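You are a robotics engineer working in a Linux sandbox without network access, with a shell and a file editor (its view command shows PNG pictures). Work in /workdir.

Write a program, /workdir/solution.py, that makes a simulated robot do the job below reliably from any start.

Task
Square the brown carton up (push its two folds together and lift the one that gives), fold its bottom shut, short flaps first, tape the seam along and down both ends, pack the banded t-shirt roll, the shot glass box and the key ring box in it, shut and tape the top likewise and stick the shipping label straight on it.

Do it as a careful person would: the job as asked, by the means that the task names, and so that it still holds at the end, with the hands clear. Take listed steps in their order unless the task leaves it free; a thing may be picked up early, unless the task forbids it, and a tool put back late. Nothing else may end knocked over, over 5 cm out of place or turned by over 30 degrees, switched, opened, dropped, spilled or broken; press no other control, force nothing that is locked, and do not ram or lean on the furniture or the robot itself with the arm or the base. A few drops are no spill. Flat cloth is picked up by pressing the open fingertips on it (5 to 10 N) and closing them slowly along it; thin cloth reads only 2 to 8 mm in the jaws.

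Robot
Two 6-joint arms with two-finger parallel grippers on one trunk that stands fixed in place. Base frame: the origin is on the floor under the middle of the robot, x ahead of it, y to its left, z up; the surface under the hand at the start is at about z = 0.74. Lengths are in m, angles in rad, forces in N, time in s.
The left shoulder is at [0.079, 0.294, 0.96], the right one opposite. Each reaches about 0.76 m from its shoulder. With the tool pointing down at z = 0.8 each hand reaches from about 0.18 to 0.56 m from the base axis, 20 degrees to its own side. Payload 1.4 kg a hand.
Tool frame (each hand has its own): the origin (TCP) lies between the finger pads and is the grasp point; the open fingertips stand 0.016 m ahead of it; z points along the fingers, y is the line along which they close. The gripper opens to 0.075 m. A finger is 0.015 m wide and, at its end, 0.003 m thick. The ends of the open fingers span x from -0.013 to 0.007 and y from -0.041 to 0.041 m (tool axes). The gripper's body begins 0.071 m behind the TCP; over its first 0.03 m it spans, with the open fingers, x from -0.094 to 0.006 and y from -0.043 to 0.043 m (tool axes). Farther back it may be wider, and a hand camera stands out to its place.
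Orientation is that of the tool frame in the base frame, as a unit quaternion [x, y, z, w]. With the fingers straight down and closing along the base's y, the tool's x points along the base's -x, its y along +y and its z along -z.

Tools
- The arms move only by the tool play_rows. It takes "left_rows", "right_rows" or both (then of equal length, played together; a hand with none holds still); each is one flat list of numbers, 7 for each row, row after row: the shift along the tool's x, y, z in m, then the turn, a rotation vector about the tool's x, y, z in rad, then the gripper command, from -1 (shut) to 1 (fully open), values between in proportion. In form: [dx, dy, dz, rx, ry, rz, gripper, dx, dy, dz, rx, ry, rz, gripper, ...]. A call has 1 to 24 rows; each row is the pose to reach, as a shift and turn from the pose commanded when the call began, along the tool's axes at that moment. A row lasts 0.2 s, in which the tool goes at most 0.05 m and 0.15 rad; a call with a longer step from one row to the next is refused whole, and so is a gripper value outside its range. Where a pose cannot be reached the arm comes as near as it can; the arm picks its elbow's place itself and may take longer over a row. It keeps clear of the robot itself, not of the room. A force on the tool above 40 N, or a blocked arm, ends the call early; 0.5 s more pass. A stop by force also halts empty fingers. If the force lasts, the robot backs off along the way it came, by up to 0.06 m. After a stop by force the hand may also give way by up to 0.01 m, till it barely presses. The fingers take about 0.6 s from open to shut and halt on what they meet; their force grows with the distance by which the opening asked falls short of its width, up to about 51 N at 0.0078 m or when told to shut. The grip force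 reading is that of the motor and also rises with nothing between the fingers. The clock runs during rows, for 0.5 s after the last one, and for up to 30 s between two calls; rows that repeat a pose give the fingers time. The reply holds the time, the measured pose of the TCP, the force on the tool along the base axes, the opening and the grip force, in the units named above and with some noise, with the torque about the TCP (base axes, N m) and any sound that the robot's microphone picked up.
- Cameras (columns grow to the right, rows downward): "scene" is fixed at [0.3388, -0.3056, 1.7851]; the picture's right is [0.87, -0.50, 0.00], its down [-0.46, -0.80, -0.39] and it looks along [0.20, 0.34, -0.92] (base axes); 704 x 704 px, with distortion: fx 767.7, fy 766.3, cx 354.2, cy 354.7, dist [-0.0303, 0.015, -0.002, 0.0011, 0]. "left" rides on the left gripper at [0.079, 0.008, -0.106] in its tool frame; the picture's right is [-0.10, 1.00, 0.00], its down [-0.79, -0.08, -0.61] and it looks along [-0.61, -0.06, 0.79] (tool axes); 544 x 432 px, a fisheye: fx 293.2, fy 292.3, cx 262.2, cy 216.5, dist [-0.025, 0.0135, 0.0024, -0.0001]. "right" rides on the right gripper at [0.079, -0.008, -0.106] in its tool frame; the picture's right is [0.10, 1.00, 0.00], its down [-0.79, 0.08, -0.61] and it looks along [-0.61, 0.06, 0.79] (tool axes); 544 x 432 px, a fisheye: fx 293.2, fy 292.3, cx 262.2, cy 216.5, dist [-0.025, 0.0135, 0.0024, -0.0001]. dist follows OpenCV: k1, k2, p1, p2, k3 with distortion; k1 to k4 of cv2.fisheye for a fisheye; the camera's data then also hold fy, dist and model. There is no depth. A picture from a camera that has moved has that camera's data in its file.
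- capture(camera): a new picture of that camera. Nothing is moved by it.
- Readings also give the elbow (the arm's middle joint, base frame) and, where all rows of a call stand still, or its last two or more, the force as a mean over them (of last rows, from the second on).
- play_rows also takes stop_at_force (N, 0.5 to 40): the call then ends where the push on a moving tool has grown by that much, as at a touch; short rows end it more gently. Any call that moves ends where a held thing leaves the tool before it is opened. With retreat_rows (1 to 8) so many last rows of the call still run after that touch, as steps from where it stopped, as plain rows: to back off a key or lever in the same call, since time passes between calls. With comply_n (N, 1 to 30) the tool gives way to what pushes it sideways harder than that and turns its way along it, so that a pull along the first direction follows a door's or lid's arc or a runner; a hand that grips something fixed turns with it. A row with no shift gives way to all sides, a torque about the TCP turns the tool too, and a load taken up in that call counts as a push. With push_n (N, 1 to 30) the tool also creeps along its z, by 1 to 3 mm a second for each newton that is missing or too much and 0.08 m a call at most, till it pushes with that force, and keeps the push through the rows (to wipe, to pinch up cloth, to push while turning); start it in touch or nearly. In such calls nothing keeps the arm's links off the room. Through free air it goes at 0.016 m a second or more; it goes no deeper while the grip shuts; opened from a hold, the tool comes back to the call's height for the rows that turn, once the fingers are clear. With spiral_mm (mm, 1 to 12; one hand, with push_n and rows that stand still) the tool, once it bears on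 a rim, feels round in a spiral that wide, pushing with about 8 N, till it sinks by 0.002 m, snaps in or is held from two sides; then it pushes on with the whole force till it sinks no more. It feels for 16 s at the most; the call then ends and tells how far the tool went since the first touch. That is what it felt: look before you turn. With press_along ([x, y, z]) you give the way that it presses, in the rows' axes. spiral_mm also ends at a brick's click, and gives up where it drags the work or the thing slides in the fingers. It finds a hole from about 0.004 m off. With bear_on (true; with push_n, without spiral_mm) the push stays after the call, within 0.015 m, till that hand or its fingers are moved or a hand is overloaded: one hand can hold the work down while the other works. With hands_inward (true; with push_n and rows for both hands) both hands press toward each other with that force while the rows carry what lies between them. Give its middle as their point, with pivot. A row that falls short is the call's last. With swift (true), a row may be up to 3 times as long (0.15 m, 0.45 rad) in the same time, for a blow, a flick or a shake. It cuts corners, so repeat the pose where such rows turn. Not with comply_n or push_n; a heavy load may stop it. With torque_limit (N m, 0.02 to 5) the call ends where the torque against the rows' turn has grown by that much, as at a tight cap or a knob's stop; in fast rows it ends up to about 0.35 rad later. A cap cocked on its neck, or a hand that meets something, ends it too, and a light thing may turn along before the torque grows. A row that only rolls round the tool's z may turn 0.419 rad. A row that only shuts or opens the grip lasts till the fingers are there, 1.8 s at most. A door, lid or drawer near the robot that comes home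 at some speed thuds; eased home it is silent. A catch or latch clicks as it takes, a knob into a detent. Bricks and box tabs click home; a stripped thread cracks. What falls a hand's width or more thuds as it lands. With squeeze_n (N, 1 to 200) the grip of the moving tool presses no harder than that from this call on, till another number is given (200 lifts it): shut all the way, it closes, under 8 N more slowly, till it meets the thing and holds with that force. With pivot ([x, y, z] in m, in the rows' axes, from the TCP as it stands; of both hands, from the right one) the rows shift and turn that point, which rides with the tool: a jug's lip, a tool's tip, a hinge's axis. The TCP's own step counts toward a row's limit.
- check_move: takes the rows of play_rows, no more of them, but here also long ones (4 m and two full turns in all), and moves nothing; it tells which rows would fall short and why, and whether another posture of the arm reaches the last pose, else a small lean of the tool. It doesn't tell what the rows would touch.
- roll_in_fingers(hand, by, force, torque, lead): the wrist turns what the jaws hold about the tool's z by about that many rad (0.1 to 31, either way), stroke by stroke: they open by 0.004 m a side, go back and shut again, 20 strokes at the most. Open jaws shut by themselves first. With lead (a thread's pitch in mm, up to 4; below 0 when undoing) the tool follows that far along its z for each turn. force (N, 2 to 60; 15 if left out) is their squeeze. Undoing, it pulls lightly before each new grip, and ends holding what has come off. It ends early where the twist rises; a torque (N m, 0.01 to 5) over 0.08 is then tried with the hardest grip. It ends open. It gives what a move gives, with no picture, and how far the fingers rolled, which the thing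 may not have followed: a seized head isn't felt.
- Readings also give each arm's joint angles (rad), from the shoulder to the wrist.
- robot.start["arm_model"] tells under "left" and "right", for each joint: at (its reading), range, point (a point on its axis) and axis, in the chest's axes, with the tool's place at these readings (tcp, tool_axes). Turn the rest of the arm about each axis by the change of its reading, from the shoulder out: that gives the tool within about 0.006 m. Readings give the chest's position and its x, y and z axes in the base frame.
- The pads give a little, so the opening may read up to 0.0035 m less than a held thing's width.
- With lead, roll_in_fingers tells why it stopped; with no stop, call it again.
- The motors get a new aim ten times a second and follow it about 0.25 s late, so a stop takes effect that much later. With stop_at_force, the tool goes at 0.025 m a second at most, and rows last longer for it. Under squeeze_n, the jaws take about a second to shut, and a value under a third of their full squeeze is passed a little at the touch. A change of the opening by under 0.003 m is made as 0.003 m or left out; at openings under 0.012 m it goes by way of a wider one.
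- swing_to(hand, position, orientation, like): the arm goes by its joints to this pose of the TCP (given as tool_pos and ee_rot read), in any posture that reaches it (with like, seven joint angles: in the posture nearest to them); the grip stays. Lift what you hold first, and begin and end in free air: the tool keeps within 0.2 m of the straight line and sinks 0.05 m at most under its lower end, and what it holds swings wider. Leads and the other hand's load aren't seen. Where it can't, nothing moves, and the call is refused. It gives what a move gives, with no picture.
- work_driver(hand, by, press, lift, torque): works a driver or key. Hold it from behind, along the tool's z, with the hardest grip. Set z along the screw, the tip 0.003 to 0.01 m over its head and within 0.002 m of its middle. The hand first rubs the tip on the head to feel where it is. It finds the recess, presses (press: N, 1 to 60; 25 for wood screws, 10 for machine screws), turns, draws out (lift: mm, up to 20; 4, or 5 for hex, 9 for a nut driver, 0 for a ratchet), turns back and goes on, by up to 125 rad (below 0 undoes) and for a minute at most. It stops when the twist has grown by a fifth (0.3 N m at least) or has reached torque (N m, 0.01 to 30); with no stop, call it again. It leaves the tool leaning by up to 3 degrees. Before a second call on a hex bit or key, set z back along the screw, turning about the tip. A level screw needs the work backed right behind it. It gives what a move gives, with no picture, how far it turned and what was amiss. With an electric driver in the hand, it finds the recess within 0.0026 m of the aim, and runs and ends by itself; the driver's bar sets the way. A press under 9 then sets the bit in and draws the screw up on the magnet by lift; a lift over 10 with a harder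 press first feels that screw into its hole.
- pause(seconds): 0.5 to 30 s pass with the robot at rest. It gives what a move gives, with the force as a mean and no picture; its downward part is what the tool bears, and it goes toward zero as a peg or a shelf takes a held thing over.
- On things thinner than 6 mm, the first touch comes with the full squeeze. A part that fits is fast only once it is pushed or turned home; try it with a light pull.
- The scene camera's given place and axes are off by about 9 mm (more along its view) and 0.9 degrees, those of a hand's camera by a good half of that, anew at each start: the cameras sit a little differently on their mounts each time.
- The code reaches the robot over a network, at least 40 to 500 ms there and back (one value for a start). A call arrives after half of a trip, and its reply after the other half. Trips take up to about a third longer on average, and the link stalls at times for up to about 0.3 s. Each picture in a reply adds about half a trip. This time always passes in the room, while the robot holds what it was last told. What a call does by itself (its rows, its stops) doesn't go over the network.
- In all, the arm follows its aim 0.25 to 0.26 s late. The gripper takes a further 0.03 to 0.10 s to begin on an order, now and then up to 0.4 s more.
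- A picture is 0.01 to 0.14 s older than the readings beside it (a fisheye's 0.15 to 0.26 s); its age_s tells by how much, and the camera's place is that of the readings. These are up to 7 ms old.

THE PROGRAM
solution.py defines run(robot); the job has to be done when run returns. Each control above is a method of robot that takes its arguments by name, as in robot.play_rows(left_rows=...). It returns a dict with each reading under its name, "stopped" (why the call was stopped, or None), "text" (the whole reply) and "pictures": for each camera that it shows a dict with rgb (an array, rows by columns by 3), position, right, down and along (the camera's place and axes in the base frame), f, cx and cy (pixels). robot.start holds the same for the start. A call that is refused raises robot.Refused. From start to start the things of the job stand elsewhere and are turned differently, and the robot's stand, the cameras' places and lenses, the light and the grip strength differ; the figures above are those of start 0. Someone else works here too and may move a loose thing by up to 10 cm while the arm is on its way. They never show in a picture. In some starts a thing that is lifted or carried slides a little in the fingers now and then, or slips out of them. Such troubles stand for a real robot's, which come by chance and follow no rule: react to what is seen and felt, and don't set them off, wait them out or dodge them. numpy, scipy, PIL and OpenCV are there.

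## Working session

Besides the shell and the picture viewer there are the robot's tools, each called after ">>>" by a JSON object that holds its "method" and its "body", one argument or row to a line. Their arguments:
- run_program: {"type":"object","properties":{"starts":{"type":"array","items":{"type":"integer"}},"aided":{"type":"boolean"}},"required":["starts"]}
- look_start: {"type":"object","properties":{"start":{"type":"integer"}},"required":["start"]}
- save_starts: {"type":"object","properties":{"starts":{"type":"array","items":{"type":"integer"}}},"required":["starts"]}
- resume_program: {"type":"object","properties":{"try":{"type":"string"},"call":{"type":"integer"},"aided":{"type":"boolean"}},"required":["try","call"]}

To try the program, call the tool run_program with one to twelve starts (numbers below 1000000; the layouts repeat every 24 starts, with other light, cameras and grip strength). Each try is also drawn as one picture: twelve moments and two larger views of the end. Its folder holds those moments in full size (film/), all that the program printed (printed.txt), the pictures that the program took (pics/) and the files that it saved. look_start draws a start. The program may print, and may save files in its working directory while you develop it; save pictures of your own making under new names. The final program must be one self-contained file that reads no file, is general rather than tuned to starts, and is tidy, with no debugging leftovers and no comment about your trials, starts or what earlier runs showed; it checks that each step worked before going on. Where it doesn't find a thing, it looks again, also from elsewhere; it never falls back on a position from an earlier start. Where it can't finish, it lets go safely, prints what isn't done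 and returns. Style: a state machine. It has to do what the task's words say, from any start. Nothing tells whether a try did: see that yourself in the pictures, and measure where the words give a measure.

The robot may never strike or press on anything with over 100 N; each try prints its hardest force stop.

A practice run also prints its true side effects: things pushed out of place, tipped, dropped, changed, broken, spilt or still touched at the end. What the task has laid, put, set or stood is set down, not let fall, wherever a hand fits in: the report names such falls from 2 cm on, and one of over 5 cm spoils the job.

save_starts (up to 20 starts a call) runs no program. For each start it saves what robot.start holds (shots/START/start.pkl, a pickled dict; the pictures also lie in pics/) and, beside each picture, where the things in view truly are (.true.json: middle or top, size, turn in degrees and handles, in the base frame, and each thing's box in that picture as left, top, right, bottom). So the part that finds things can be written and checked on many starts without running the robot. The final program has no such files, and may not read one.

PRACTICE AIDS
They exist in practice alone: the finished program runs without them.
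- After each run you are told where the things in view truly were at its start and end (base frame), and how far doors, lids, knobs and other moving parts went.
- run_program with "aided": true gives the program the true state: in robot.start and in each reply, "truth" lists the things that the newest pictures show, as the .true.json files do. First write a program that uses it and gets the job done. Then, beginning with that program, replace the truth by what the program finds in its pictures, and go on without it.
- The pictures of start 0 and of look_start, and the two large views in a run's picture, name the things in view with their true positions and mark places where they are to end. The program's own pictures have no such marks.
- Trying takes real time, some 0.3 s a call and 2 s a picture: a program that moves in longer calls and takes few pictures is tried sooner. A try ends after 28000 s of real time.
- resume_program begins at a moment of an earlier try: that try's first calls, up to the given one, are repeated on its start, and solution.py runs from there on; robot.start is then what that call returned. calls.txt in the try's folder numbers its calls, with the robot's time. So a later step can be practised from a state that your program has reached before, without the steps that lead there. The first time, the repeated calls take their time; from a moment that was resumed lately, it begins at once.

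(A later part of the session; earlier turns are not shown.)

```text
truly, parts that move: brown carton left wall turns from 90 (shut) to 0 (open) degrees: 2 at the start, 2 to 135 on the way, 89.5 at the end; brown carton left top flap turns from 90 (shut) to 0 (open) degrees: 0 at the start, 0 to 91.9 on the way, 89.9 at the end; brown carton left bottom flap turns from 90 (shut) to 0 (open) degrees: 0 at the start, -1.4 to 97.1 on the way, 89.7 at the end; brown carton front top flap turns from 90 (shut) to 0 (open) degrees: 0 at the start, -0.7 to 90.3 on the way, 90.2 at the end; brown carton front bottom flap turns from 90 (shut) to 0 (open) degrees: 0 at the start, -6.7 to 90.3 on the way, 90 at the end; brown carton back bottom flap turns from 90 (shut) to 0 (open) degrees: 0 at the start, -7.6 to 90.3 on the way, 90 at the end; brown carton right bottom flap turns from 90 (shut) to 0 (open) degrees: -0 at the start, -0 to 92.5 on the way, 89.7 at the end; brown carton back wall turns from 90 (shut) to 0 (open) degrees: 178 at the start, 45 to 178 on the way, 90.5 at the end
pack: the key ring box is not in the jaws

start 10: the program ran to its end; ended at 1264 s after 536 calls; force stops 0; side effects: none; picture: runs/087_start10/film.png
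truly, at the start (base frame, m): banded t-shirt roll middle [0.409, 0.26, 0.76], turned 131.0 degrees; brown carton inside top [0.39, 0.058, 0.818], turned -99.0 degrees; shot glass box middle [0.322, -0.252, 0.762], turned 1.0 degrees; key ring box middle [0.458, -0.309, 0.753], turned 31.0 degrees; shipping label middle [0.699, -0.296, 0.815], turned -103.0 degrees; brown carton left bottom flap middle [0.355, 0.094, 0.748], turned to 0.0 degrees (shut 90.0, open 0.0); brown carton front bottom flap middle [0.346, 0.065, 0.742], turned to 0.0 degrees (shut 90.0, open 0.0); brown carton back bottom flap middle [0.321, -0.083, 0.751], turned to 0.0 degrees (shut 90.0, open 0.0); brown carton left wall middle [0.439, 0.08, 0.748], turned to 2.0 degrees (shut 90.0, open 0.0); brown carton back wall middle [0.409, -0.097, 0.751], turned to 178.0 degrees (shut 90.0, open 0.0); brown carton back top flap middle [0.497, -0.112, 0.751], turned to 0.0 degrees (shut 90.0, open 0.0); brown carton left top flap middle [0.522, 0.066, 0.748], turned to 0.0 degrees (shut 90.0, open 0.0); brown carton front top flap middle [0.521, 0.036, 0.742], turned to 0.0 degrees (shut 90.0, open 0.0); silicone wrap middle [0.472, -0.415, 0.772], turned -90.0 degrees; silicone wrap middle [0.555, -0.415, 0.772], turned -90.0 degrees; silicone wrap middle [0.472, -0.498, 0.772], turned -90.0 degrees
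truly, at the end (base frame, m): brown carton middle [0.395, 0.082, 0.792], turned 25.0 degrees; shipping label middle [0.418, 0.033, 0.845], turned -64.0 degrees; folded printed t-shirt middle [0.388, 0.466, 0.792], turned -90.0 degrees; folded printed t-shirt middle [0.394, 0.46, 0.771], turned -89.0 degrees; folded printed t-shirt middle [0.397, 0.464, 0.75], turned -91.0 degrees; silicone wrap middle [0.472, -0.415, 0.772], turned -90.0 degrees; silicone wrap middle [0.472, -0.498, 0.772], turned -90.0 degrees; silicone wrap middle [0.555, -0.415, 0.772], turned -90.0 degrees; silicone wrap middle [0.555, -0.498, 0.772], turned -90.0 degrees; brown carton front top flap middle [0.411, 0.048, 0.843], turned to 90.2 degrees (shut 90.0, open 0.0); brown carton left top flap middle [0.366, -0.016, 0.839], turned to 89.9 degrees (shut 90.0, open 0.0); brown carton left wall middle [0.331, -0.032, 0.792], turned to 89.4 degrees (shut 90.0, open 0.0); brown carton back wall middle [0.461, -0.056, 0.792], turned to 90.6 degrees (shut 90.0, open 0.0); brown carton back top flap middle [0.445, -0.022, 0.843], turned to 90.1 degrees (shut 90.0, open 0.0); oven rack middle [0.532, -0.64, 0.799], turned -90.0 degrees; brown carton right top flap middle [0.49, 0.042, 0.839], turned to 89.9 degrees (shut 90.0, open 0.0)
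truly, parts that move: brown carton left bottom flap turns from 90 (shut) to 0 (open) degrees: 0 at the start, -1.6 to 102 on the way, 89.7 at the end; brown carton front bottom flap turns from 90 (shut) to 0 (open) degrees: 0 at the start, -5.6 to 90.3 on the way, 90 at the end; brown carton back bottom flap turns from 90 (shut) to 0 (open) degrees: 0 at the start, -12.9 to 90.3 on the way, 90 at the end; brown carton left wall turns from 90 (shut) to 0 (open) degrees: 2 at the start, 2 to 135 on the way, 89.4 at the end; brown carton back wall turns from 90 (shut) to 0 (open) degrees: 178 at the start, 45 to 178 on the way, 90.6 at the end; brown carton back top flap turns from 90 (shut) to 0 (open) degrees: 0 at the start, -3.8 to 90.3 on the way, 90.1 at the end; brown carton left top flap turns from 90 (shut) to 0 (open) degrees: 0 at the start, 0 to 90.1 on the way, 89.9 at the end; brown carton front top flap turns from 90 (shut) to 0 (open) degrees: 0 at the start, -0.9 to 90.3 on the way, 90.2 at the end

start 11: the program ran to its end; ended at 1239 s after 599 calls; force stops 0; side effects: none; picture: runs/087_start11/film.png
truly, at the start (base frame, m): banded t-shirt roll middle [0.329, 0.255, 0.76], turned 63.0 degrees; brown carton inside top [0.454, 0.099, 0.818], turned -98.0 degrees; shot glass box middle [0.493, -0.213, 0.762], turned -81.0 degrees; key ring box middle [0.303, -0.214, 0.753], turned -166.0 degrees; shipping label middle [0.624, -0.251, 0.815], turned -53.0 degrees; brown carton left bottom flap middle [0.418, 0.134, 0.748], turned to 0.0 degrees (shut 90.0, open 0.0); brown carton front bottom flap middle [0.41, 0.105, 0.742], turned to 0.0 degrees (shut 90.0, open 0.0); brown carton left wall middle [0.502, 0.122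, 0.748], turned to 2.0 degrees (shut 90.0, open 0.0); silicone wrap middle [0.422, -0.448, 0.772], turned -90.0 degrees; silicone wrap middle [0.422, -0.365, 0.772], turned -90.0 degrees; brown carton back bottom flap middle [0.39, -0.044, 0.751], turned to 0.0 degrees (shut 90.0, open 0.0); brown carton left top flap middle [0.586, 0.111, 0.748], turned to 0.0 degrees (shut 90.0, open 0.0); silicone wrap middle [0.505, -0.448, 0.772], turned -90.0 degrees; brown carton right bottom flap middle [0.39, -0.074, 0.744], turned to -0.0 degrees (shut 90.0, open 0.0); brown carton front top flap middle [0.586, 0.081, 0.742], turned to 0.0 degrees (shut 90.0, open 0.0); silicone wrap middle [0.505, -0.365, 0.772], turned -90.0 degrees
truly, at the end (base frame, m): brown carton middle [0.396, 0.085, 0.792], turned 24.0 degrees; shipping label middle [0.425, 0.037, 0.845], turned -66.0 degrees; folded printed t-shirt middle [0.338, 0.516, 0.792], turned -90.0 degrees; silicone wrap middle [0.422, -0.365, 0.772], turned -90.0 degrees; silicone wrap middle [0.422, -0.448, 0.772], turned -90.0 degrees; folded printed t-shirt middle [0.344, 0.51, 0.771], turned -89.0 degrees; folded printed t-shirt middle [0.347, 0.514, 0.75], turned -91.0 degrees; silicone wrap middle [0.505, -0.365, 0.772], turned -90.0 degrees; silicone wrap middle [0.505, -0.448, 0.772], turned -90.0 degrees; oven rack middle [0.482, -0.59, 0.799], turned -90.0 degrees; brown carton front top flap middle [0.412, 0.05, 0.843], turned to 90.2 degrees (shut 90.0, open 0.0); brown carton left top flap middle [0.365, -0.013, 0.839], turned to 89.9 degrees (shut 90.0, open 0.0); brown carton left wall middle [0.331, -0.029, 0.792], turned to 89.5 degrees (shut 90.0, open 0.0); white shot glass middle [0.417, -0.726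, 0.78], turned -90.0 degrees; hold-down cross middle [0.624, -0.425, 0.748], turned -87.0 degrees; brown carton back wall middle [0.46, -0.055, 0.792], turned to 90.5 degrees (shut 90.0, open 0.0)
truly, parts that move: brown carton left bottom flap turns from 90 (shut) to 0 (open) degrees: 0 at the start, -2.4 to 97.7 on the way, 89.7 at the end; brown carton front bottom flap turns from 90 (shut) to 0 (open) degrees: 0 at the start, -6 to 90.3 on the way, 90 at the end; brown carton left wall turns from 90 (shut) to 0 (open) degrees: 2 at the start, 2 to 135 on the way, 89.5 at the end; brown carton back bottom flap turns from 90 (shut) to 0 (open) degrees: 0 at the start, -7.5 to 90.3 on the way, 90 at the end; brown carton left top flap turns from 90 (shut) to 0 (open) degrees: 0 at the start, 0 to 93.8 on the way, 89.9 at the end; brown carton right bottom flap turns from 90 (shut) to 0 (open) degrees: -0 at the start, -0.1 to 94.4 on the way, 89.7 at the end; brown carton front top flap turns from 90 (shut) to 0 (open) degrees: 0 at the start, -0.9 to 90.3 on the way, 90.2 at the end; brown carton back wall turns from 90 (shut) to 0 (open) degrees: 178 at the start, 45 to 178 on the way, 90.5 at the end
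tape: the roller does not run on the carton
pack: stopped in row 5 (left hand): the held thing left the tool; the commanded pose is now the measured one

start 12: the program ran to its end; ended at 1143 s after 566 calls; force stops 0; side effects: none; picture: runs/087_start12/film.png
truly, at the start (base frame, m): brown carton middle [0.505, -0.02, 0.742], turned -98.0 degrees; banded t-shirt roll middle [0.302, 0.196, 0.76], turned -132.0 degrees; brown carton inside top [0.461, -0.014, 0.818], turned -98.0 degrees; shot glass box middle [0.69, -0.098, 0.762], turned 157.0 degrees; key ring box middle [0.31, -0.321, 0.753], turned -178.0 degrees; shipping label middle [0.664, -0.368, 0.815], turned -101.0 degrees; brown carton back bottom flap middle [0.397, -0.156, 0.751], turned to 0.0 degrees (shut 90.0, open 0.0); brown carton back wall middle [0.485, -0.168, 0.751], turned to 178.0 degrees (shut 90.0, open 0.0); brown carton left bottom flap middle [0.425, 0.022, 0.748], turned to 0.0 degrees (shut 90.0, open 0.0); brown carton front bottom flap middle [0.417, -0.008, 0.742], turned to 0.0 degrees (shut 90.0, open 0.0); brown carton back top flap middle [0.573, -0.18, 0.751], turned to 0.0 degrees (shut 90.0, open 0.0); brown carton left wall middle [0.509, 0.01, 0.748], turned to 2.0 degrees (shut 90.0, open 0.0); silicone wrap middle [0.472, -0.465, 0.772], turned -90.0 degrees; brown carton front top flap middle [0.593, -0.032, 0.742], turned to 0.0 degrees (shut 90.0, open 0.0); brown carton left top flap middle [0.593, -0.001, 0.748], turned to 0.0 degrees (shut 90.0, open 0.0); silicone wrap middle [0.555, -0.465, 0.772], turned -90.0 degrees
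truly, at the end (base frame, m): brown carton middle [0.386, 0.077, 0.792], turned 25.0 degrees; shipping label middle [0.411, 0.027, 0.845], turned -65.0 degrees; folded printed t-shirt middle [0.388, 0.416, 0.792], turned -90.0 degrees; folded printed t-shirt middle [0.394, 0.41, 0.771], turned -89.0 degrees; folded printed t-shirt middle [0.397, 0.414, 0.75], turned -91.0 degrees; silicone wrap middle [0.472, -0.465, 0.772], turned -90.0 degrees; silicone wrap middle [0.472, -0.548, 0.772], turned -90.0 degrees; silicone wrap middle [0.555, -0.465, 0.772], turned -90.0 degrees; silicone wrap middle [0.555, -0.548, 0.772], turned -90.0 degrees; brown carton front top flap middle [0.402, 0.042, 0.843], turned to 90.3 degrees (shut 90.0, open 0.0); brown carton left top flap middle [0.356, -0.021, 0.839], turned to 89.9 degrees (shut 90.0, open 0.0); brown carton left wall middle [0.322, -0.037, 0.792], turned to 89.3 degrees (shut 90.0, open 0.0); brown carton back top flap middle [0.436, -0.028, 0.843], turned to 90.0 degrees (shut 90.0, open 0.0); brown carton back wall middle [0.451, -0.062, 0.792], turned to 90.7 degrees (shut 90.0, open 0.0); brown carton right top flap middle [0.481, 0.035, 0.839], turned to 89.9 degrees (shut 90.0, open 0.0)
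truly, parts that move: brown carton back bottom flap turns from 90 (shut) to 0 (open) degrees: 0 at the start, -17 to 90.3 on the way, 89.9 at the end; brown carton back wall turns from 90 (shut) to 0 (open) degrees: 178 at the start, 45 to 178 on the way, 90.7 at the end; brown carton left bottom flap turns from 90 (shut) to 0 (open) degrees: 0 at the start, -1.1 to 104.6 on the way, 89.7 at the end; brown carton front bottom flap turns from 90 (shut) to 0 (open) degrees: 0 at the start, -7.5 to 90.3 on the way, 90 at the end; brown carton back top flap turns from 90 (shut) to 0 (open) degrees: 0 at the start, -11.4 to 90.3 on the way, 90 at the end; brown carton left wall turns from 90 (shut) to 0 (open) degrees: 2 at the start, 2 to 135 on the way, 89.3 at the end; brown carton front top flap turns from 90 (shut) to 0 (open) degrees: 0 at the start, -3.3 to 90.3 on the way, 90.3 at the end; brown carton left top flap turns from 90 (shut) to 0 (open) degrees: 0 at the start, 0 to 96.1 on the way, 89.9 at the end
park: the shot glass box is not in the jaws
park: stopped in row 3 (right hand): the held thing left the tool; the commanded pose is now the measured one
park: the shot glass box is not in the jaws

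start 13: the program ran to its end; ended at 1379 s after 546 calls; force stops 0; side effects: none; picture: runs/087_start13/film.png
truly, at the start (base frame, m): banded t-shirt roll middle [0.314, 0.216, 0.76], turned -97.0 degrees; brown carton inside top [0.496, 0.183, 0.818], turned -98.0 degrees; shot glass box middle [0.525, -0.204, 0.762], turned -136.0 degrees; key ring box middle [0.378, -0.249, 0.753], turned 62.0 degrees; shipping label middle [0.637, -0.191, 0.815], turned -101.0 degrees; brown carton front bottom flap middle [0.452, 0.189, 0.742], turned to 0.0 degrees (shut 90.0, open 0.0); brown carton left bottom flap middle [0.46, 0.218, 0.748], turned to 0.0 degrees (shut 90.0, open 0.0); brown carton back bottom flap middle [0.431, 0.04, 0.751], turned to 0.0 degrees (shut 90.0, open 0.0); brown carton right bottom flap middle [0.43, 0.01, 0.744], turned to -0.0 degrees (shut 90.0, open 0.0); brown carton left wall middle [0.544, 0.206, 0.748], turned to 2.0 degrees (shut 90.0, open 0.0); silicone wrap middle [0.472, -0.398, 0.772], turned -90.0 degrees; brown carton back wall middle [0.519, 0.028, 0.751], turned to 178.0 degrees (shut 90.0, open 0.0); silicone wrap middle [0.472, -0.315, 0.772], turned -90.0 degrees; brown carton right wall middle [0.515, -0.002, 0.744], turned to 2.0 degrees (shut 90.0, open 0.0); brown carton left top flap middle [0.628, 0.194, 0.748], turned to 0.0 degrees (shut 90.0, open 0.0); brown carton front top flap middle [0.628, 0.164, 0.742], turned to 0.0 degrees (shut 90.0, open 0.0)
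truly, at the end (base frame, m): brown carton middle [0.404, 0.084, 0.792], turned 26.0 degrees; banded t-shirt roll middle [0.457, -0.025, 0.767], turned 25.0 degrees; key ring box middle [0.421, 0.037, 0.805], turned -151.0 degrees; shipping label middle [0.637, -0.191, 0.815], turned -101.0 degrees; brown carton back top flap middle [0.458, -0.027, 0.867], turned to 51.8 degrees (shut 90.0, open 0.0); brown carton front top flap middle [0.417, 0.057, 0.867], turned to 51.6 degrees (shut 90.0, open 0.0); brown carton right top flap middle [0.5, 0.045, 0.841], turned to 87.4 degrees (shut 90.0, open 0.0); brown carton left top flap middle [0.376, -0.014, 0.841], turned to 87.4 degrees (shut 90.0, open 0.0); brown carton back wall middle [0.471, -0.054, 0.792], turned to 90.5 degrees (shut 90.0, open 0.0); brown carton left wall middle [0.341, -0.031, 0.792], turned to 89.5 degrees (shut 90.0, open 0.0); brown carton front bottom flap middle [0.42, 0.05, 0.742], turned to 90.0 degrees (shut 90.0, open 0.0); label feeder middle [0.663, -0.195, 0.777], turned -101.0 degrees; silicone wrap middle [0.472, -0.315, 0.772], turned -90.0 degrees; silicone wrap middle [0.555, -0.315, 0.772], turned -90.0 degrees; red tape gun middle [0.52, 0.328, 0.769], turned 90.0 degrees; folded printed t-shirt middle [0.388, 0.566, 0.792], turned -90.0 degrees
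truly, parts that move: brown carton front bottom flap turns from 90 (shut) to 0 (open) degrees: 0 at the start, -5 to 90.3 on the way, 90 at the end; brown carton left bottom flap turns from 90 (shut) to 0 (open) degrees: 0 at the start, -2 to 98.4 on the way, 89.7 at the end; brown carton back bottom flap turns from 90 (shut) to 0 (open) degrees: 0 at the start, -12.5 to 90.3 on the way, 89.9 at the end; brown carton right bottom flap turns from 90 (shut) to 0 (open) degrees: -0 at the start, -0.1 to 92.7 on the way, 89.7 at the end; brown carton left wall turns from 90 (shut) to 0 (open) degrees: 2 at the start, 2 to 135 on the way, 89.5 at the end; brown carton back wall turns from 90 (shut) to 0 (open) degrees: 178 at the start, 45 to 178 on the way, 90.5 at the end; brown carton right wall turns from 90 (shut) to 0 (open) degrees: 2 at the start, 2 to 135 on the way, 89.5 at the end; brown carton left top flap turns from 90 (shut) to 0 (open) degrees: 0 at the start, 0 to 90 on the way, 87.4 at the end
shut_long: a long flap is not down
pack: stopped in row 3 (left hand): the held thing left the tool; the commanded pose is now the measured one
shut_long: a long flap is not down
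shut_long: a long flap is not down
shut_long: a long flap is not down
shut_long: a long flap is not down
Not done: fold and tape the top; put the tape gun back; stick the label on

start 17: the program ran to its end; ended at 1137 s after 358 calls; force stops 0; side effects: none; picture: runs/087_start17/film.png
truly, at the start (base frame, m): banded t-shirt roll middle [0.424, 0.263, 0.76], turned 152.0 degrees; brown carton inside top [0.435, 0.057, 0.818], turned -132.0 degrees; shot glass box middle [0.54, -0.283, 0.762], turned -83.0 degrees; key ring box middle [0.415, -0.288, 0.753], turned 166.0 degrees; shipping label middle [0.657, -0.2, 0.815], turned -120.0 degrees; brown carton front bottom flap middle [0.402, 0.087, 0.742], turned to 0.0 degrees (shut 90.0, open 0.0); brown carton left bottom flap middle [0.425, 0.106, 0.748], turned to 0.0 degrees (shut 90.0, open 0.0); brown carton back bottom flap middle [0.303, -0.025, 0.751], turned to 0.0 degrees (shut 90.0, open 0.0); brown carton right bottom flap middle [0.285, -0.05, 0.744], turned to -0.0 degrees (shut 90.0, open 0.0); brown carton left wall middle [0.489, 0.05, 0.748], turned to 2.0 degrees (shut 90.0, open 0.0); brown carton back wall middle [0.369, -0.084, 0.751], turned to 178.0 degrees (shut 90.0, open 0.0); silicone wrap middle [0.472, -0.498, 0.772], turned -90.0 degrees; silicone wrap middle [0.472, -0.415, 0.772], turned -90.0 degrees; brown carton right wall middle [0.349, -0.107, 0.744], turned to 2.0 degrees (shut 90.0, open 0.0); brown carton left top flap middle [0.552, -0.007, 0.748], turned to 0.0 degrees (shut 90.0, open 0.0); brown carton front top flap middle [0.535, -0.032, 0.742], turned to 0.0 degrees (shut 90.0, open 0.0)
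truly, at the end (base frame, m): brown carton middle [0.756, 0.19, 0.866], turned 139.0 degrees; banded t-shirt roll middle [0.424, 0.263, 0.76], turned 152.0 degrees; brown carton inside top [0.705, 0.133, 0.911], turned 139.0 degrees; shot glass box middle [0.28, -0.359, 0.762], turned 0.0 degrees; key ring box middle [0.345, -0.44, 0.753], turned -180.0 degrees; shipping label middle [0.657, -0.2, 0.815], turned -120.0 degrees; folded printed t-shirt middle [0.388, 0.466, 0.792], turned -90.0 degrees; folded printed t-shirt middle [0.394, 0.46, 0.771], turned -89.0 degrees; folded printed t-shirt middle [0.397, 0.465, 0.75], turned -91.0 degrees; silicone wrap middle [0.472, -0.415, 0.772], turned -90.0 degrees; silicone wrap middle [0.472, -0.498, 0.772], turned -90.0 degrees; silicone wrap middle [0.555, -0.415, 0.772], turned -90.0 degrees; silicone wrap middle [0.555, -0.498, 0.772], turned -90.0 degrees; brown carton right wall middle [0.625, 0.203, 0.866], turned to 89.9 degrees (shut 90.0, open 0.0); red tape gun middle [0.601, 0.333, 0.769], turned 68.0 degrees; brown carton right bottom flap middle [0.654, 0.178, 0.915], turned to 87.1 degrees (shut 90.0, open 0.0)
truly, parts that move: brown carton front bottom flap turns from 90 (shut) to 0 (open) degrees: 0 at the start, -9.6 to 90.3 on the way, 51.7 at the end; brown carton left bottom flap turns from 90 (shut) to 0 (open) degrees: 0 at the start, -1 to 101.2 on the way, 87.1 at the end; brown carton back bottom flap turns from 90 (shut) to 0 (open) degrees: 0 at the start, -15.1 to 90.3 on the way, 51.7 at the end; brown carton right bottom flap turns from 90 (shut) to 0 (open) degrees: -0 at the start, -0 to 90.9 on the way, 87.1 at the end; brown carton left wall turns from 90 (shut) to 0 (open) degrees: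 2 at the start, 2 to 135 on the way, 89.9 at the end; brown carton back wall turns from 90 (shut) to 0 (open) degrees: 178 at the start, 45 to 178 on the way, 90.1 at the end; brown carton right wall turns from 90 (shut) to 0 (open) degrees: 2 at the start, 2 to 135 on the way, 89.9 at the end; brown carton left top flap turns from 90 (shut) to 0 (open) degrees: 0 at the start, 0 to 0 on the way, 0 at the end
tape: stopped in row 10 (left hand): the arm was blocked; the commanded pose is now the measured one
close: a hand is not free
close: the carton is not to be seen
close: the carton is not to be seen
close: the carton is not to be seen
Not done: fold and tape the bottom; pack the goods; fold and tape the top; put the tape gun back; stick the label on

start 22: the program ran to its end; ended at 1047 s after 538 calls; force stops 0; side effects: none; picture: runs/087_start22/film.png
truly, at the start (base frame, m): banded t-shirt roll middle [0.267, 0.275, 0.76], turned 89.0 degrees; brown carton inside top [0.472, 0.141, 0.818], turned -113.0 degrees; shot glass box middle [0.496, -0.223, 0.762], turned -95.0 degrees; key ring box middle [0.357, -0.139, 0.753], turned -72.0 degrees; shipping label middle [0.595, -0.177, 0.815], turned -110.0 degrees; brown carton front bottom flap middle [0.431, 0.158, 0.742], turned to 0.0 degrees (shut 90.0, open 0.0); brown carton left bottom flap middle [0.446, 0.184, 0.748], turned to 0.0 degrees (shut 90.0, open 0.0); brown carton back bottom flap middle [0.373, 0.02, 0.751], turned to 0.0 degrees (shut 90.0, open 0.0); brown carton left wall middle [0.525, 0.151, 0.748], turned to 2.0 degrees (shut 90.0, open 0.0); brown carton right bottom flap middle [0.365, -0.009, 0.744], turned to -0.0 degrees (shut 90.0, open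 0.0); brown carton back wall middle [0.455, -0.015, 0.751], turned to 178.0 degrees (shut 90.0, open 0.0); silicone wrap middle [0.422, -0.315, 0.772], turned -90.0 degrees; brown carton left top flap middle [0.603, 0.119, 0.748], turned to 0.0 degrees (shut 90.0, open 0.0); brown carton front top flap middle [0.595, 0.089, 0.742], turned to 0.0 degrees (shut 90.0, open 0.0); brown carton back top flap middle [0.537, -0.049, 0.751], turned to 0.0 degrees (shut 90.0, open 0.0); silicone wrap middle [0.505, -0.315, 0.772], turned -90.0 degrees
truly, at the end (base frame, m): brown carton middle [0.389, 0.082, 0.792], turned 24.0 degrees; shipping label middle [0.414, 0.034, 0.846], turned -66.0 degrees; silicone wrap middle [0.422, -0.398, 0.772], turned -90.0 degrees; silicone wrap middle [0.422, -0.315, 0.772], turned -90.0 degrees; folded printed t-shirt middle [0.338, 0.566, 0.792], turned -90.0 degrees; folded printed t-shirt middle [0.344, 0.56, 0.771], turned -89.0 degrees; folded printed t-shirt middle [0.347, 0.564, 0.75], turned -91.0 degrees; silicone wrap middle [0.505, -0.398, 0.772], turned -90.0 degrees; silicone wrap middle [0.505, -0.315, 0.772], turned -90.0 degrees; oven rack middle [0.482, -0.54, 0.799], turned -90.0 degrees; white shot glass middle [0.417, -0.676, 0.78], turned -90.0 degrees; brown carton front top flap middle [0.405, 0.047, 0.843], turned to 90.2 degrees (shut 90.0, open 0.0); brown carton left top flap middle [0.358, -0.016, 0.839], turned to 89.9 degrees (shut 90.0, open 0.0); brown carton left wall middle [0.324, -0.032, 0.792], turned to 89.4 degrees (shut 90.0, open 0.0); brown carton back wall middle [0.453, -0.058, 0.792], turned to 90.6 degrees (shut 90.0, open 0.0); brown carton back top flap middle [0.438, -0.023, 0.843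], turned to 90.1 degrees (shut 90.0, open 0.0)
truly, parts that move: brown carton front bottom flap turns from 90 (shut) to 0 (open) degrees: 0 at the start, -6.8 to 90.3 on the way, 89.9 at the end; brown carton left bottom flap turns from 90 (shut) to 0 (open) degrees: 0 at the start, -0.2 to 98.1 on the way, 89.7 at the end; brown carton back bottom flap turns from 90 (shut) to 0 (open) degrees: 0 at the start, -7.1 to 90.3 on the way, 90 at the end; brown carton left wall turns from 90 (shut) to 0 (open) degrees: 2 at the start, 2 to 135 on the way, 89.4 at the end; brown carton right bottom flap turns from 90 (shut) to 0 (open) degrees: -0 at the start, -0.1 to 95.6 on the way, 89.7 at the end; brown carton back wall turns from 90 (shut) to 0 (open) degrees: 178 at the start, 45 to 178 on the way, 90.6 at the end; brown carton left top flap turns from 90 (shut) to 0 (open) degrees: 0 at the start, 0 to 92.7 on the way, 89.9 at the end; brown carton front top flap turns from 90 (shut) to 0 (open) degrees: 0 at the start, -4.3 to 90.3 on the way, 90.2 at the end
```

```bash
cd /workdir
for s in 1 2 17; do echo "--- $s"; grep -n -B4 -A1 "TROUBLE tape" runs/087_start$s/log.txt | cut -c1-210 | head -14; done; grep -h -B2 "TROUBLE shut_long" runs/087_start{27,1,13}/log.txt | cut -c1-200
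```

```text
--- 1
87-  #253 left still_there tape gun 0.86 [ 3.  -1.1 -0.5]
88-  #258 gun_grip: roller off [-0.2 -0.8 -1.3]
89-top -0.0037
90-   >> #261 stopped in row 10 (left hand): the arm was blocked; the commanded pose is now the measured one
91:** TROUBLE tape #263 stopped in row 10 (left hand): the arm was blocked; the commanded pose is now the measured one ['tape:1907', 'move:403', 'go:493']
92-== close #274 t=596
--- 2
91-  #271 left still_there tape gun 0.86 [ 3.  -2.1 -0.5]
92-  #276 gun_grip: roller off [ 0.8 -1.4 -0.4]
93-top -0.0008
94-   >> #279 stopped in row 10 (left hand): the arm was blocked; the commanded pose is now the measured one
95:** TROUBLE tape #281 stopped in row 10 (left hand): the arm was blocked; the commanded pose is now the measured one ['tape:1907', 'move:403', 'go:493']
96-== close #293 t=612
--
114-  edge [  0.    -16.591]
115-  edge [ -1.189 -13.908]
116-   >> #324 heard: snap
117-   >> #324 stopped in row 1 (left hand): the arm was blocked; the commanded pose is now the measured one
118:** TROUBLE tape #326 stopped in row 1 (left hand): the arm was blocked; the commanded pose is now the measured one ['tape:1919', 'move:403', 'go:493']
119-== close #338 t=714
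--
--- 17
80-  #229 left still_there tape gun 0.88 [ 5.4 -0.4 -0.2]
81-  #234 gun_grip: roller off [ 0.3 -1.8 -7.8]
82-top -0.0013
83-   >> #237 stopped in row 10 (left hand): the arm was blocked; the commanded pose is now the measured one
84:** TROUBLE tape #239 stopped in row 10 (left hand): the arm was blocked; the commanded pose is now the measured one ['tape:1907', 'move:403', 'go:493']
85-   >> #248 stopped in row 1 (left hand): the arm was blocked; the commanded pose is now the measured one
  #248 scene find_carton c [0.429 0.015 0.865] yaw 26.4 up 1.00 shear 0 flaps [90. 64. 90. 91.] | off [-0.6  2.  -1.2] -0.0 shear -0 flaps [  0. -26.   0.   1.] (1.0s)
  #249 scene find_carton c [0.429 0.015 0.865] yaw 26.4 up 1.00 shear 0 flaps [90. 64. 90. 91.] | off [-0.6  2.  -1.2] -0.0 shear -0 flaps [  0. -26.   0.   1.] (1.1s)
** TROUBLE shut_long #249 a long flap is not down ['shut_long:1873']
--
  #288 scene find_carton c [0.428 0.006 0.865] yaw 25.9 up 1.00 shear 1 flaps [89. 81. 89.  3.] | off [-2.2 -1.2 -1.3] -0.2 shear 0 flaps [ -1. -10.  -1. -87.] (10.1s)
  #289 scene find_carton c [0.428 0.006 0.865] yaw 25.9 up 1.00 shear 1 flaps [89. 80. 89.  3.] | off [-2.3 -1.3 -1.3] -0.2 shear 0 flaps [ -1. -11.  -1. -87.] (10.1s)
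** TROUBLE shut_long #289 a long flap is not down ['shut_long:1873']
--
  #309 scene find_carton c [0.429 0.004 0.793] yaw 26.2 up 1.00 shear 0 flaps [-1. -1.  3. -2.] | off [ -0.9  -3.1 -73.3] -0.2 shear -0 flaps [-91. -91. -87. -92.] (14.5s)
  #310 scene find_carton c [0.429 0.004 0.793] yaw 26.2 up 1.00 shear -0 flaps [-1. -0.  3. -2.] | off [ -1.   -2.9 -73.3] -0.1 shear -0 flaps [-91. -91. -87. -92.] (12.7s)
** TROUBLE shut_long #310 a long flap is not down ['shut_long:1873']
--
  #333 scene find_carton c [0.46  0.075 0.793] yaw 62.7 up 1.00 shear -5 flaps [88. 62. 88. 62.] | off [ -2.   20.3 -73.3] 0.4 shear -5 flaps [ -1.   9.  -1. -15.] (8.3s)
  #334 scene find_carton c [0.467 0.085 0.793] yaw 61.6 up 1.00 shear 1 flaps [89. 58. 89. 73.] | off [  5.4  30.5 -73.3] -0.8 shear 1 flaps [ 0.  6.  0. -4.] (8.4s)
** TROUBLE shut_long #334 a long flap is not down ['shut_long:1873']
--
  #427 scene find_carton c [0.446 0.028 0.793] yaw 21.5 up 1.00 shear -0 flaps [0. 0. 3. 3.] | off [ -1.1  -2.5 -73. ] -0.5 shear -0 flaps [-90. -90. -87. -87.] (11.7s)
  #428 scene find_carton c [0.445 0.026 0.793] yaw 21.9 up 1.00 shear 1 flaps [-1. -1.  4.  3.] | off [ -1.7  -4.4 -73. ] -0.2 shear 0 flaps [-91. -92. -86. -87.] (9.6s)
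** TROUBLE shut_long #428 a long flap is not down ['shut_long:1873']
--
  #247 scene find_carton c [0.431 0.009 0.865] yaw 24.3 up 1.00 shear 4 flaps [90. 87. 90. 73.] | off [-3.3 -2.6 -1.1] 0.7 shear 3 flaps [ -0.  -3.  -0. -18.] (7.5s)
  #248 scene find_carton c [0.429 0.009 0.865] yaw 24.1 up 1.00 shear 6 flaps [90. 88. 90. 68.] | off [-5.  -3.  -1.1] 0.5 shear 5 flaps [ -0.  -3.  -0. -23.] (6.6s)
** TROUBLE shut_long #248 a long flap is not down ['shut_long:1873']
--
  #476 scene find_carton c [0.428 0.016 0.793] yaw 24.3 up 1.00 shear 1 flaps [90. 90. 90. 68.] | off [-4.2 -2.8  0.9] 0.1 shear 2 flaps [ -0.  -1.  -0. -22.] (8.6s)
  #477 scene find_carton c [0.427 0.016 0.793] yaw 24.3 up 1.00 shear 1 flaps [90. 90. 90. 68.] | off [-4.3 -2.8  0.9] 0.1 shear 2 flaps [ -0.  -1.  -0. -22.] (8.2s)
** TROUBLE shut_long #477 a long flap is not down ['shut_long:1873']
--
  #497 scene find_carton c [0.43  0.015 0.793] yaw 24.7 up 1.00 shear 0 flaps [90. 90. 90. 71.] | off [-3.4 -2.6  0.9] 0.2 shear 1 flaps [ -0.  -1.  -0. -20.] (8.8s)
  #498 scene find_carton c [0.43  0.015 0.793] yaw 24.7 up 1.00 shear 1 flaps [90. 90. 90. 71.] | off [-3.8 -2.8  0.9] 0.2 shear 1 flaps [ -0.  -1.  -0. -20.] (8.7s)
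** TROUBLE shut_long #498 a long flap is not down ['shut_long:1873']
--
  #518 scene find_carton c [0.432 0.014 0.793] yaw 25.1 up 1.00 shear 0 flaps [90. 90. 90. 71.] | off [-3.3 -2.5  0.9] 0.2 shear 1 flaps [ -0.  -0.  -0. -19.] (8.9s)
  #519 scene find_carton c [0.431 0.014 0.793] yaw 25.1 up 1.00 shear 1 flaps [90. 90. 90. 71.] | off [-3.7 -2.7  0.9] 0.2 shear 1 flaps [ -0.  -0.  -0. -20.] (8.1s)
** TROUBLE shut_long #519 a long flap is not down ['shut_long:1873']
--
  #539 scene find_carton c [0.434 0.013 0.793] yaw 25.7 up 1.00 shear 0 flaps [90. 90. 90. 71.] | off [-3.2 -2.4  0.9] 0.1 shear 1 flaps [ -0.  -1.  -0. -19.] (8.7s)
  #540 scene find_carton c [0.434 0.013 0.793] yaw 25.7 up 1.00 shear 1 flaps [90. 90. 90. 71.] | off [-3.6 -2.6  0.9] 0.1 shear 1 flaps [ -0.  -1.  -0. -19.] (8.3s)
** TROUBLE shut_long #540 a long flap is not down ['shut_long:1873']
```

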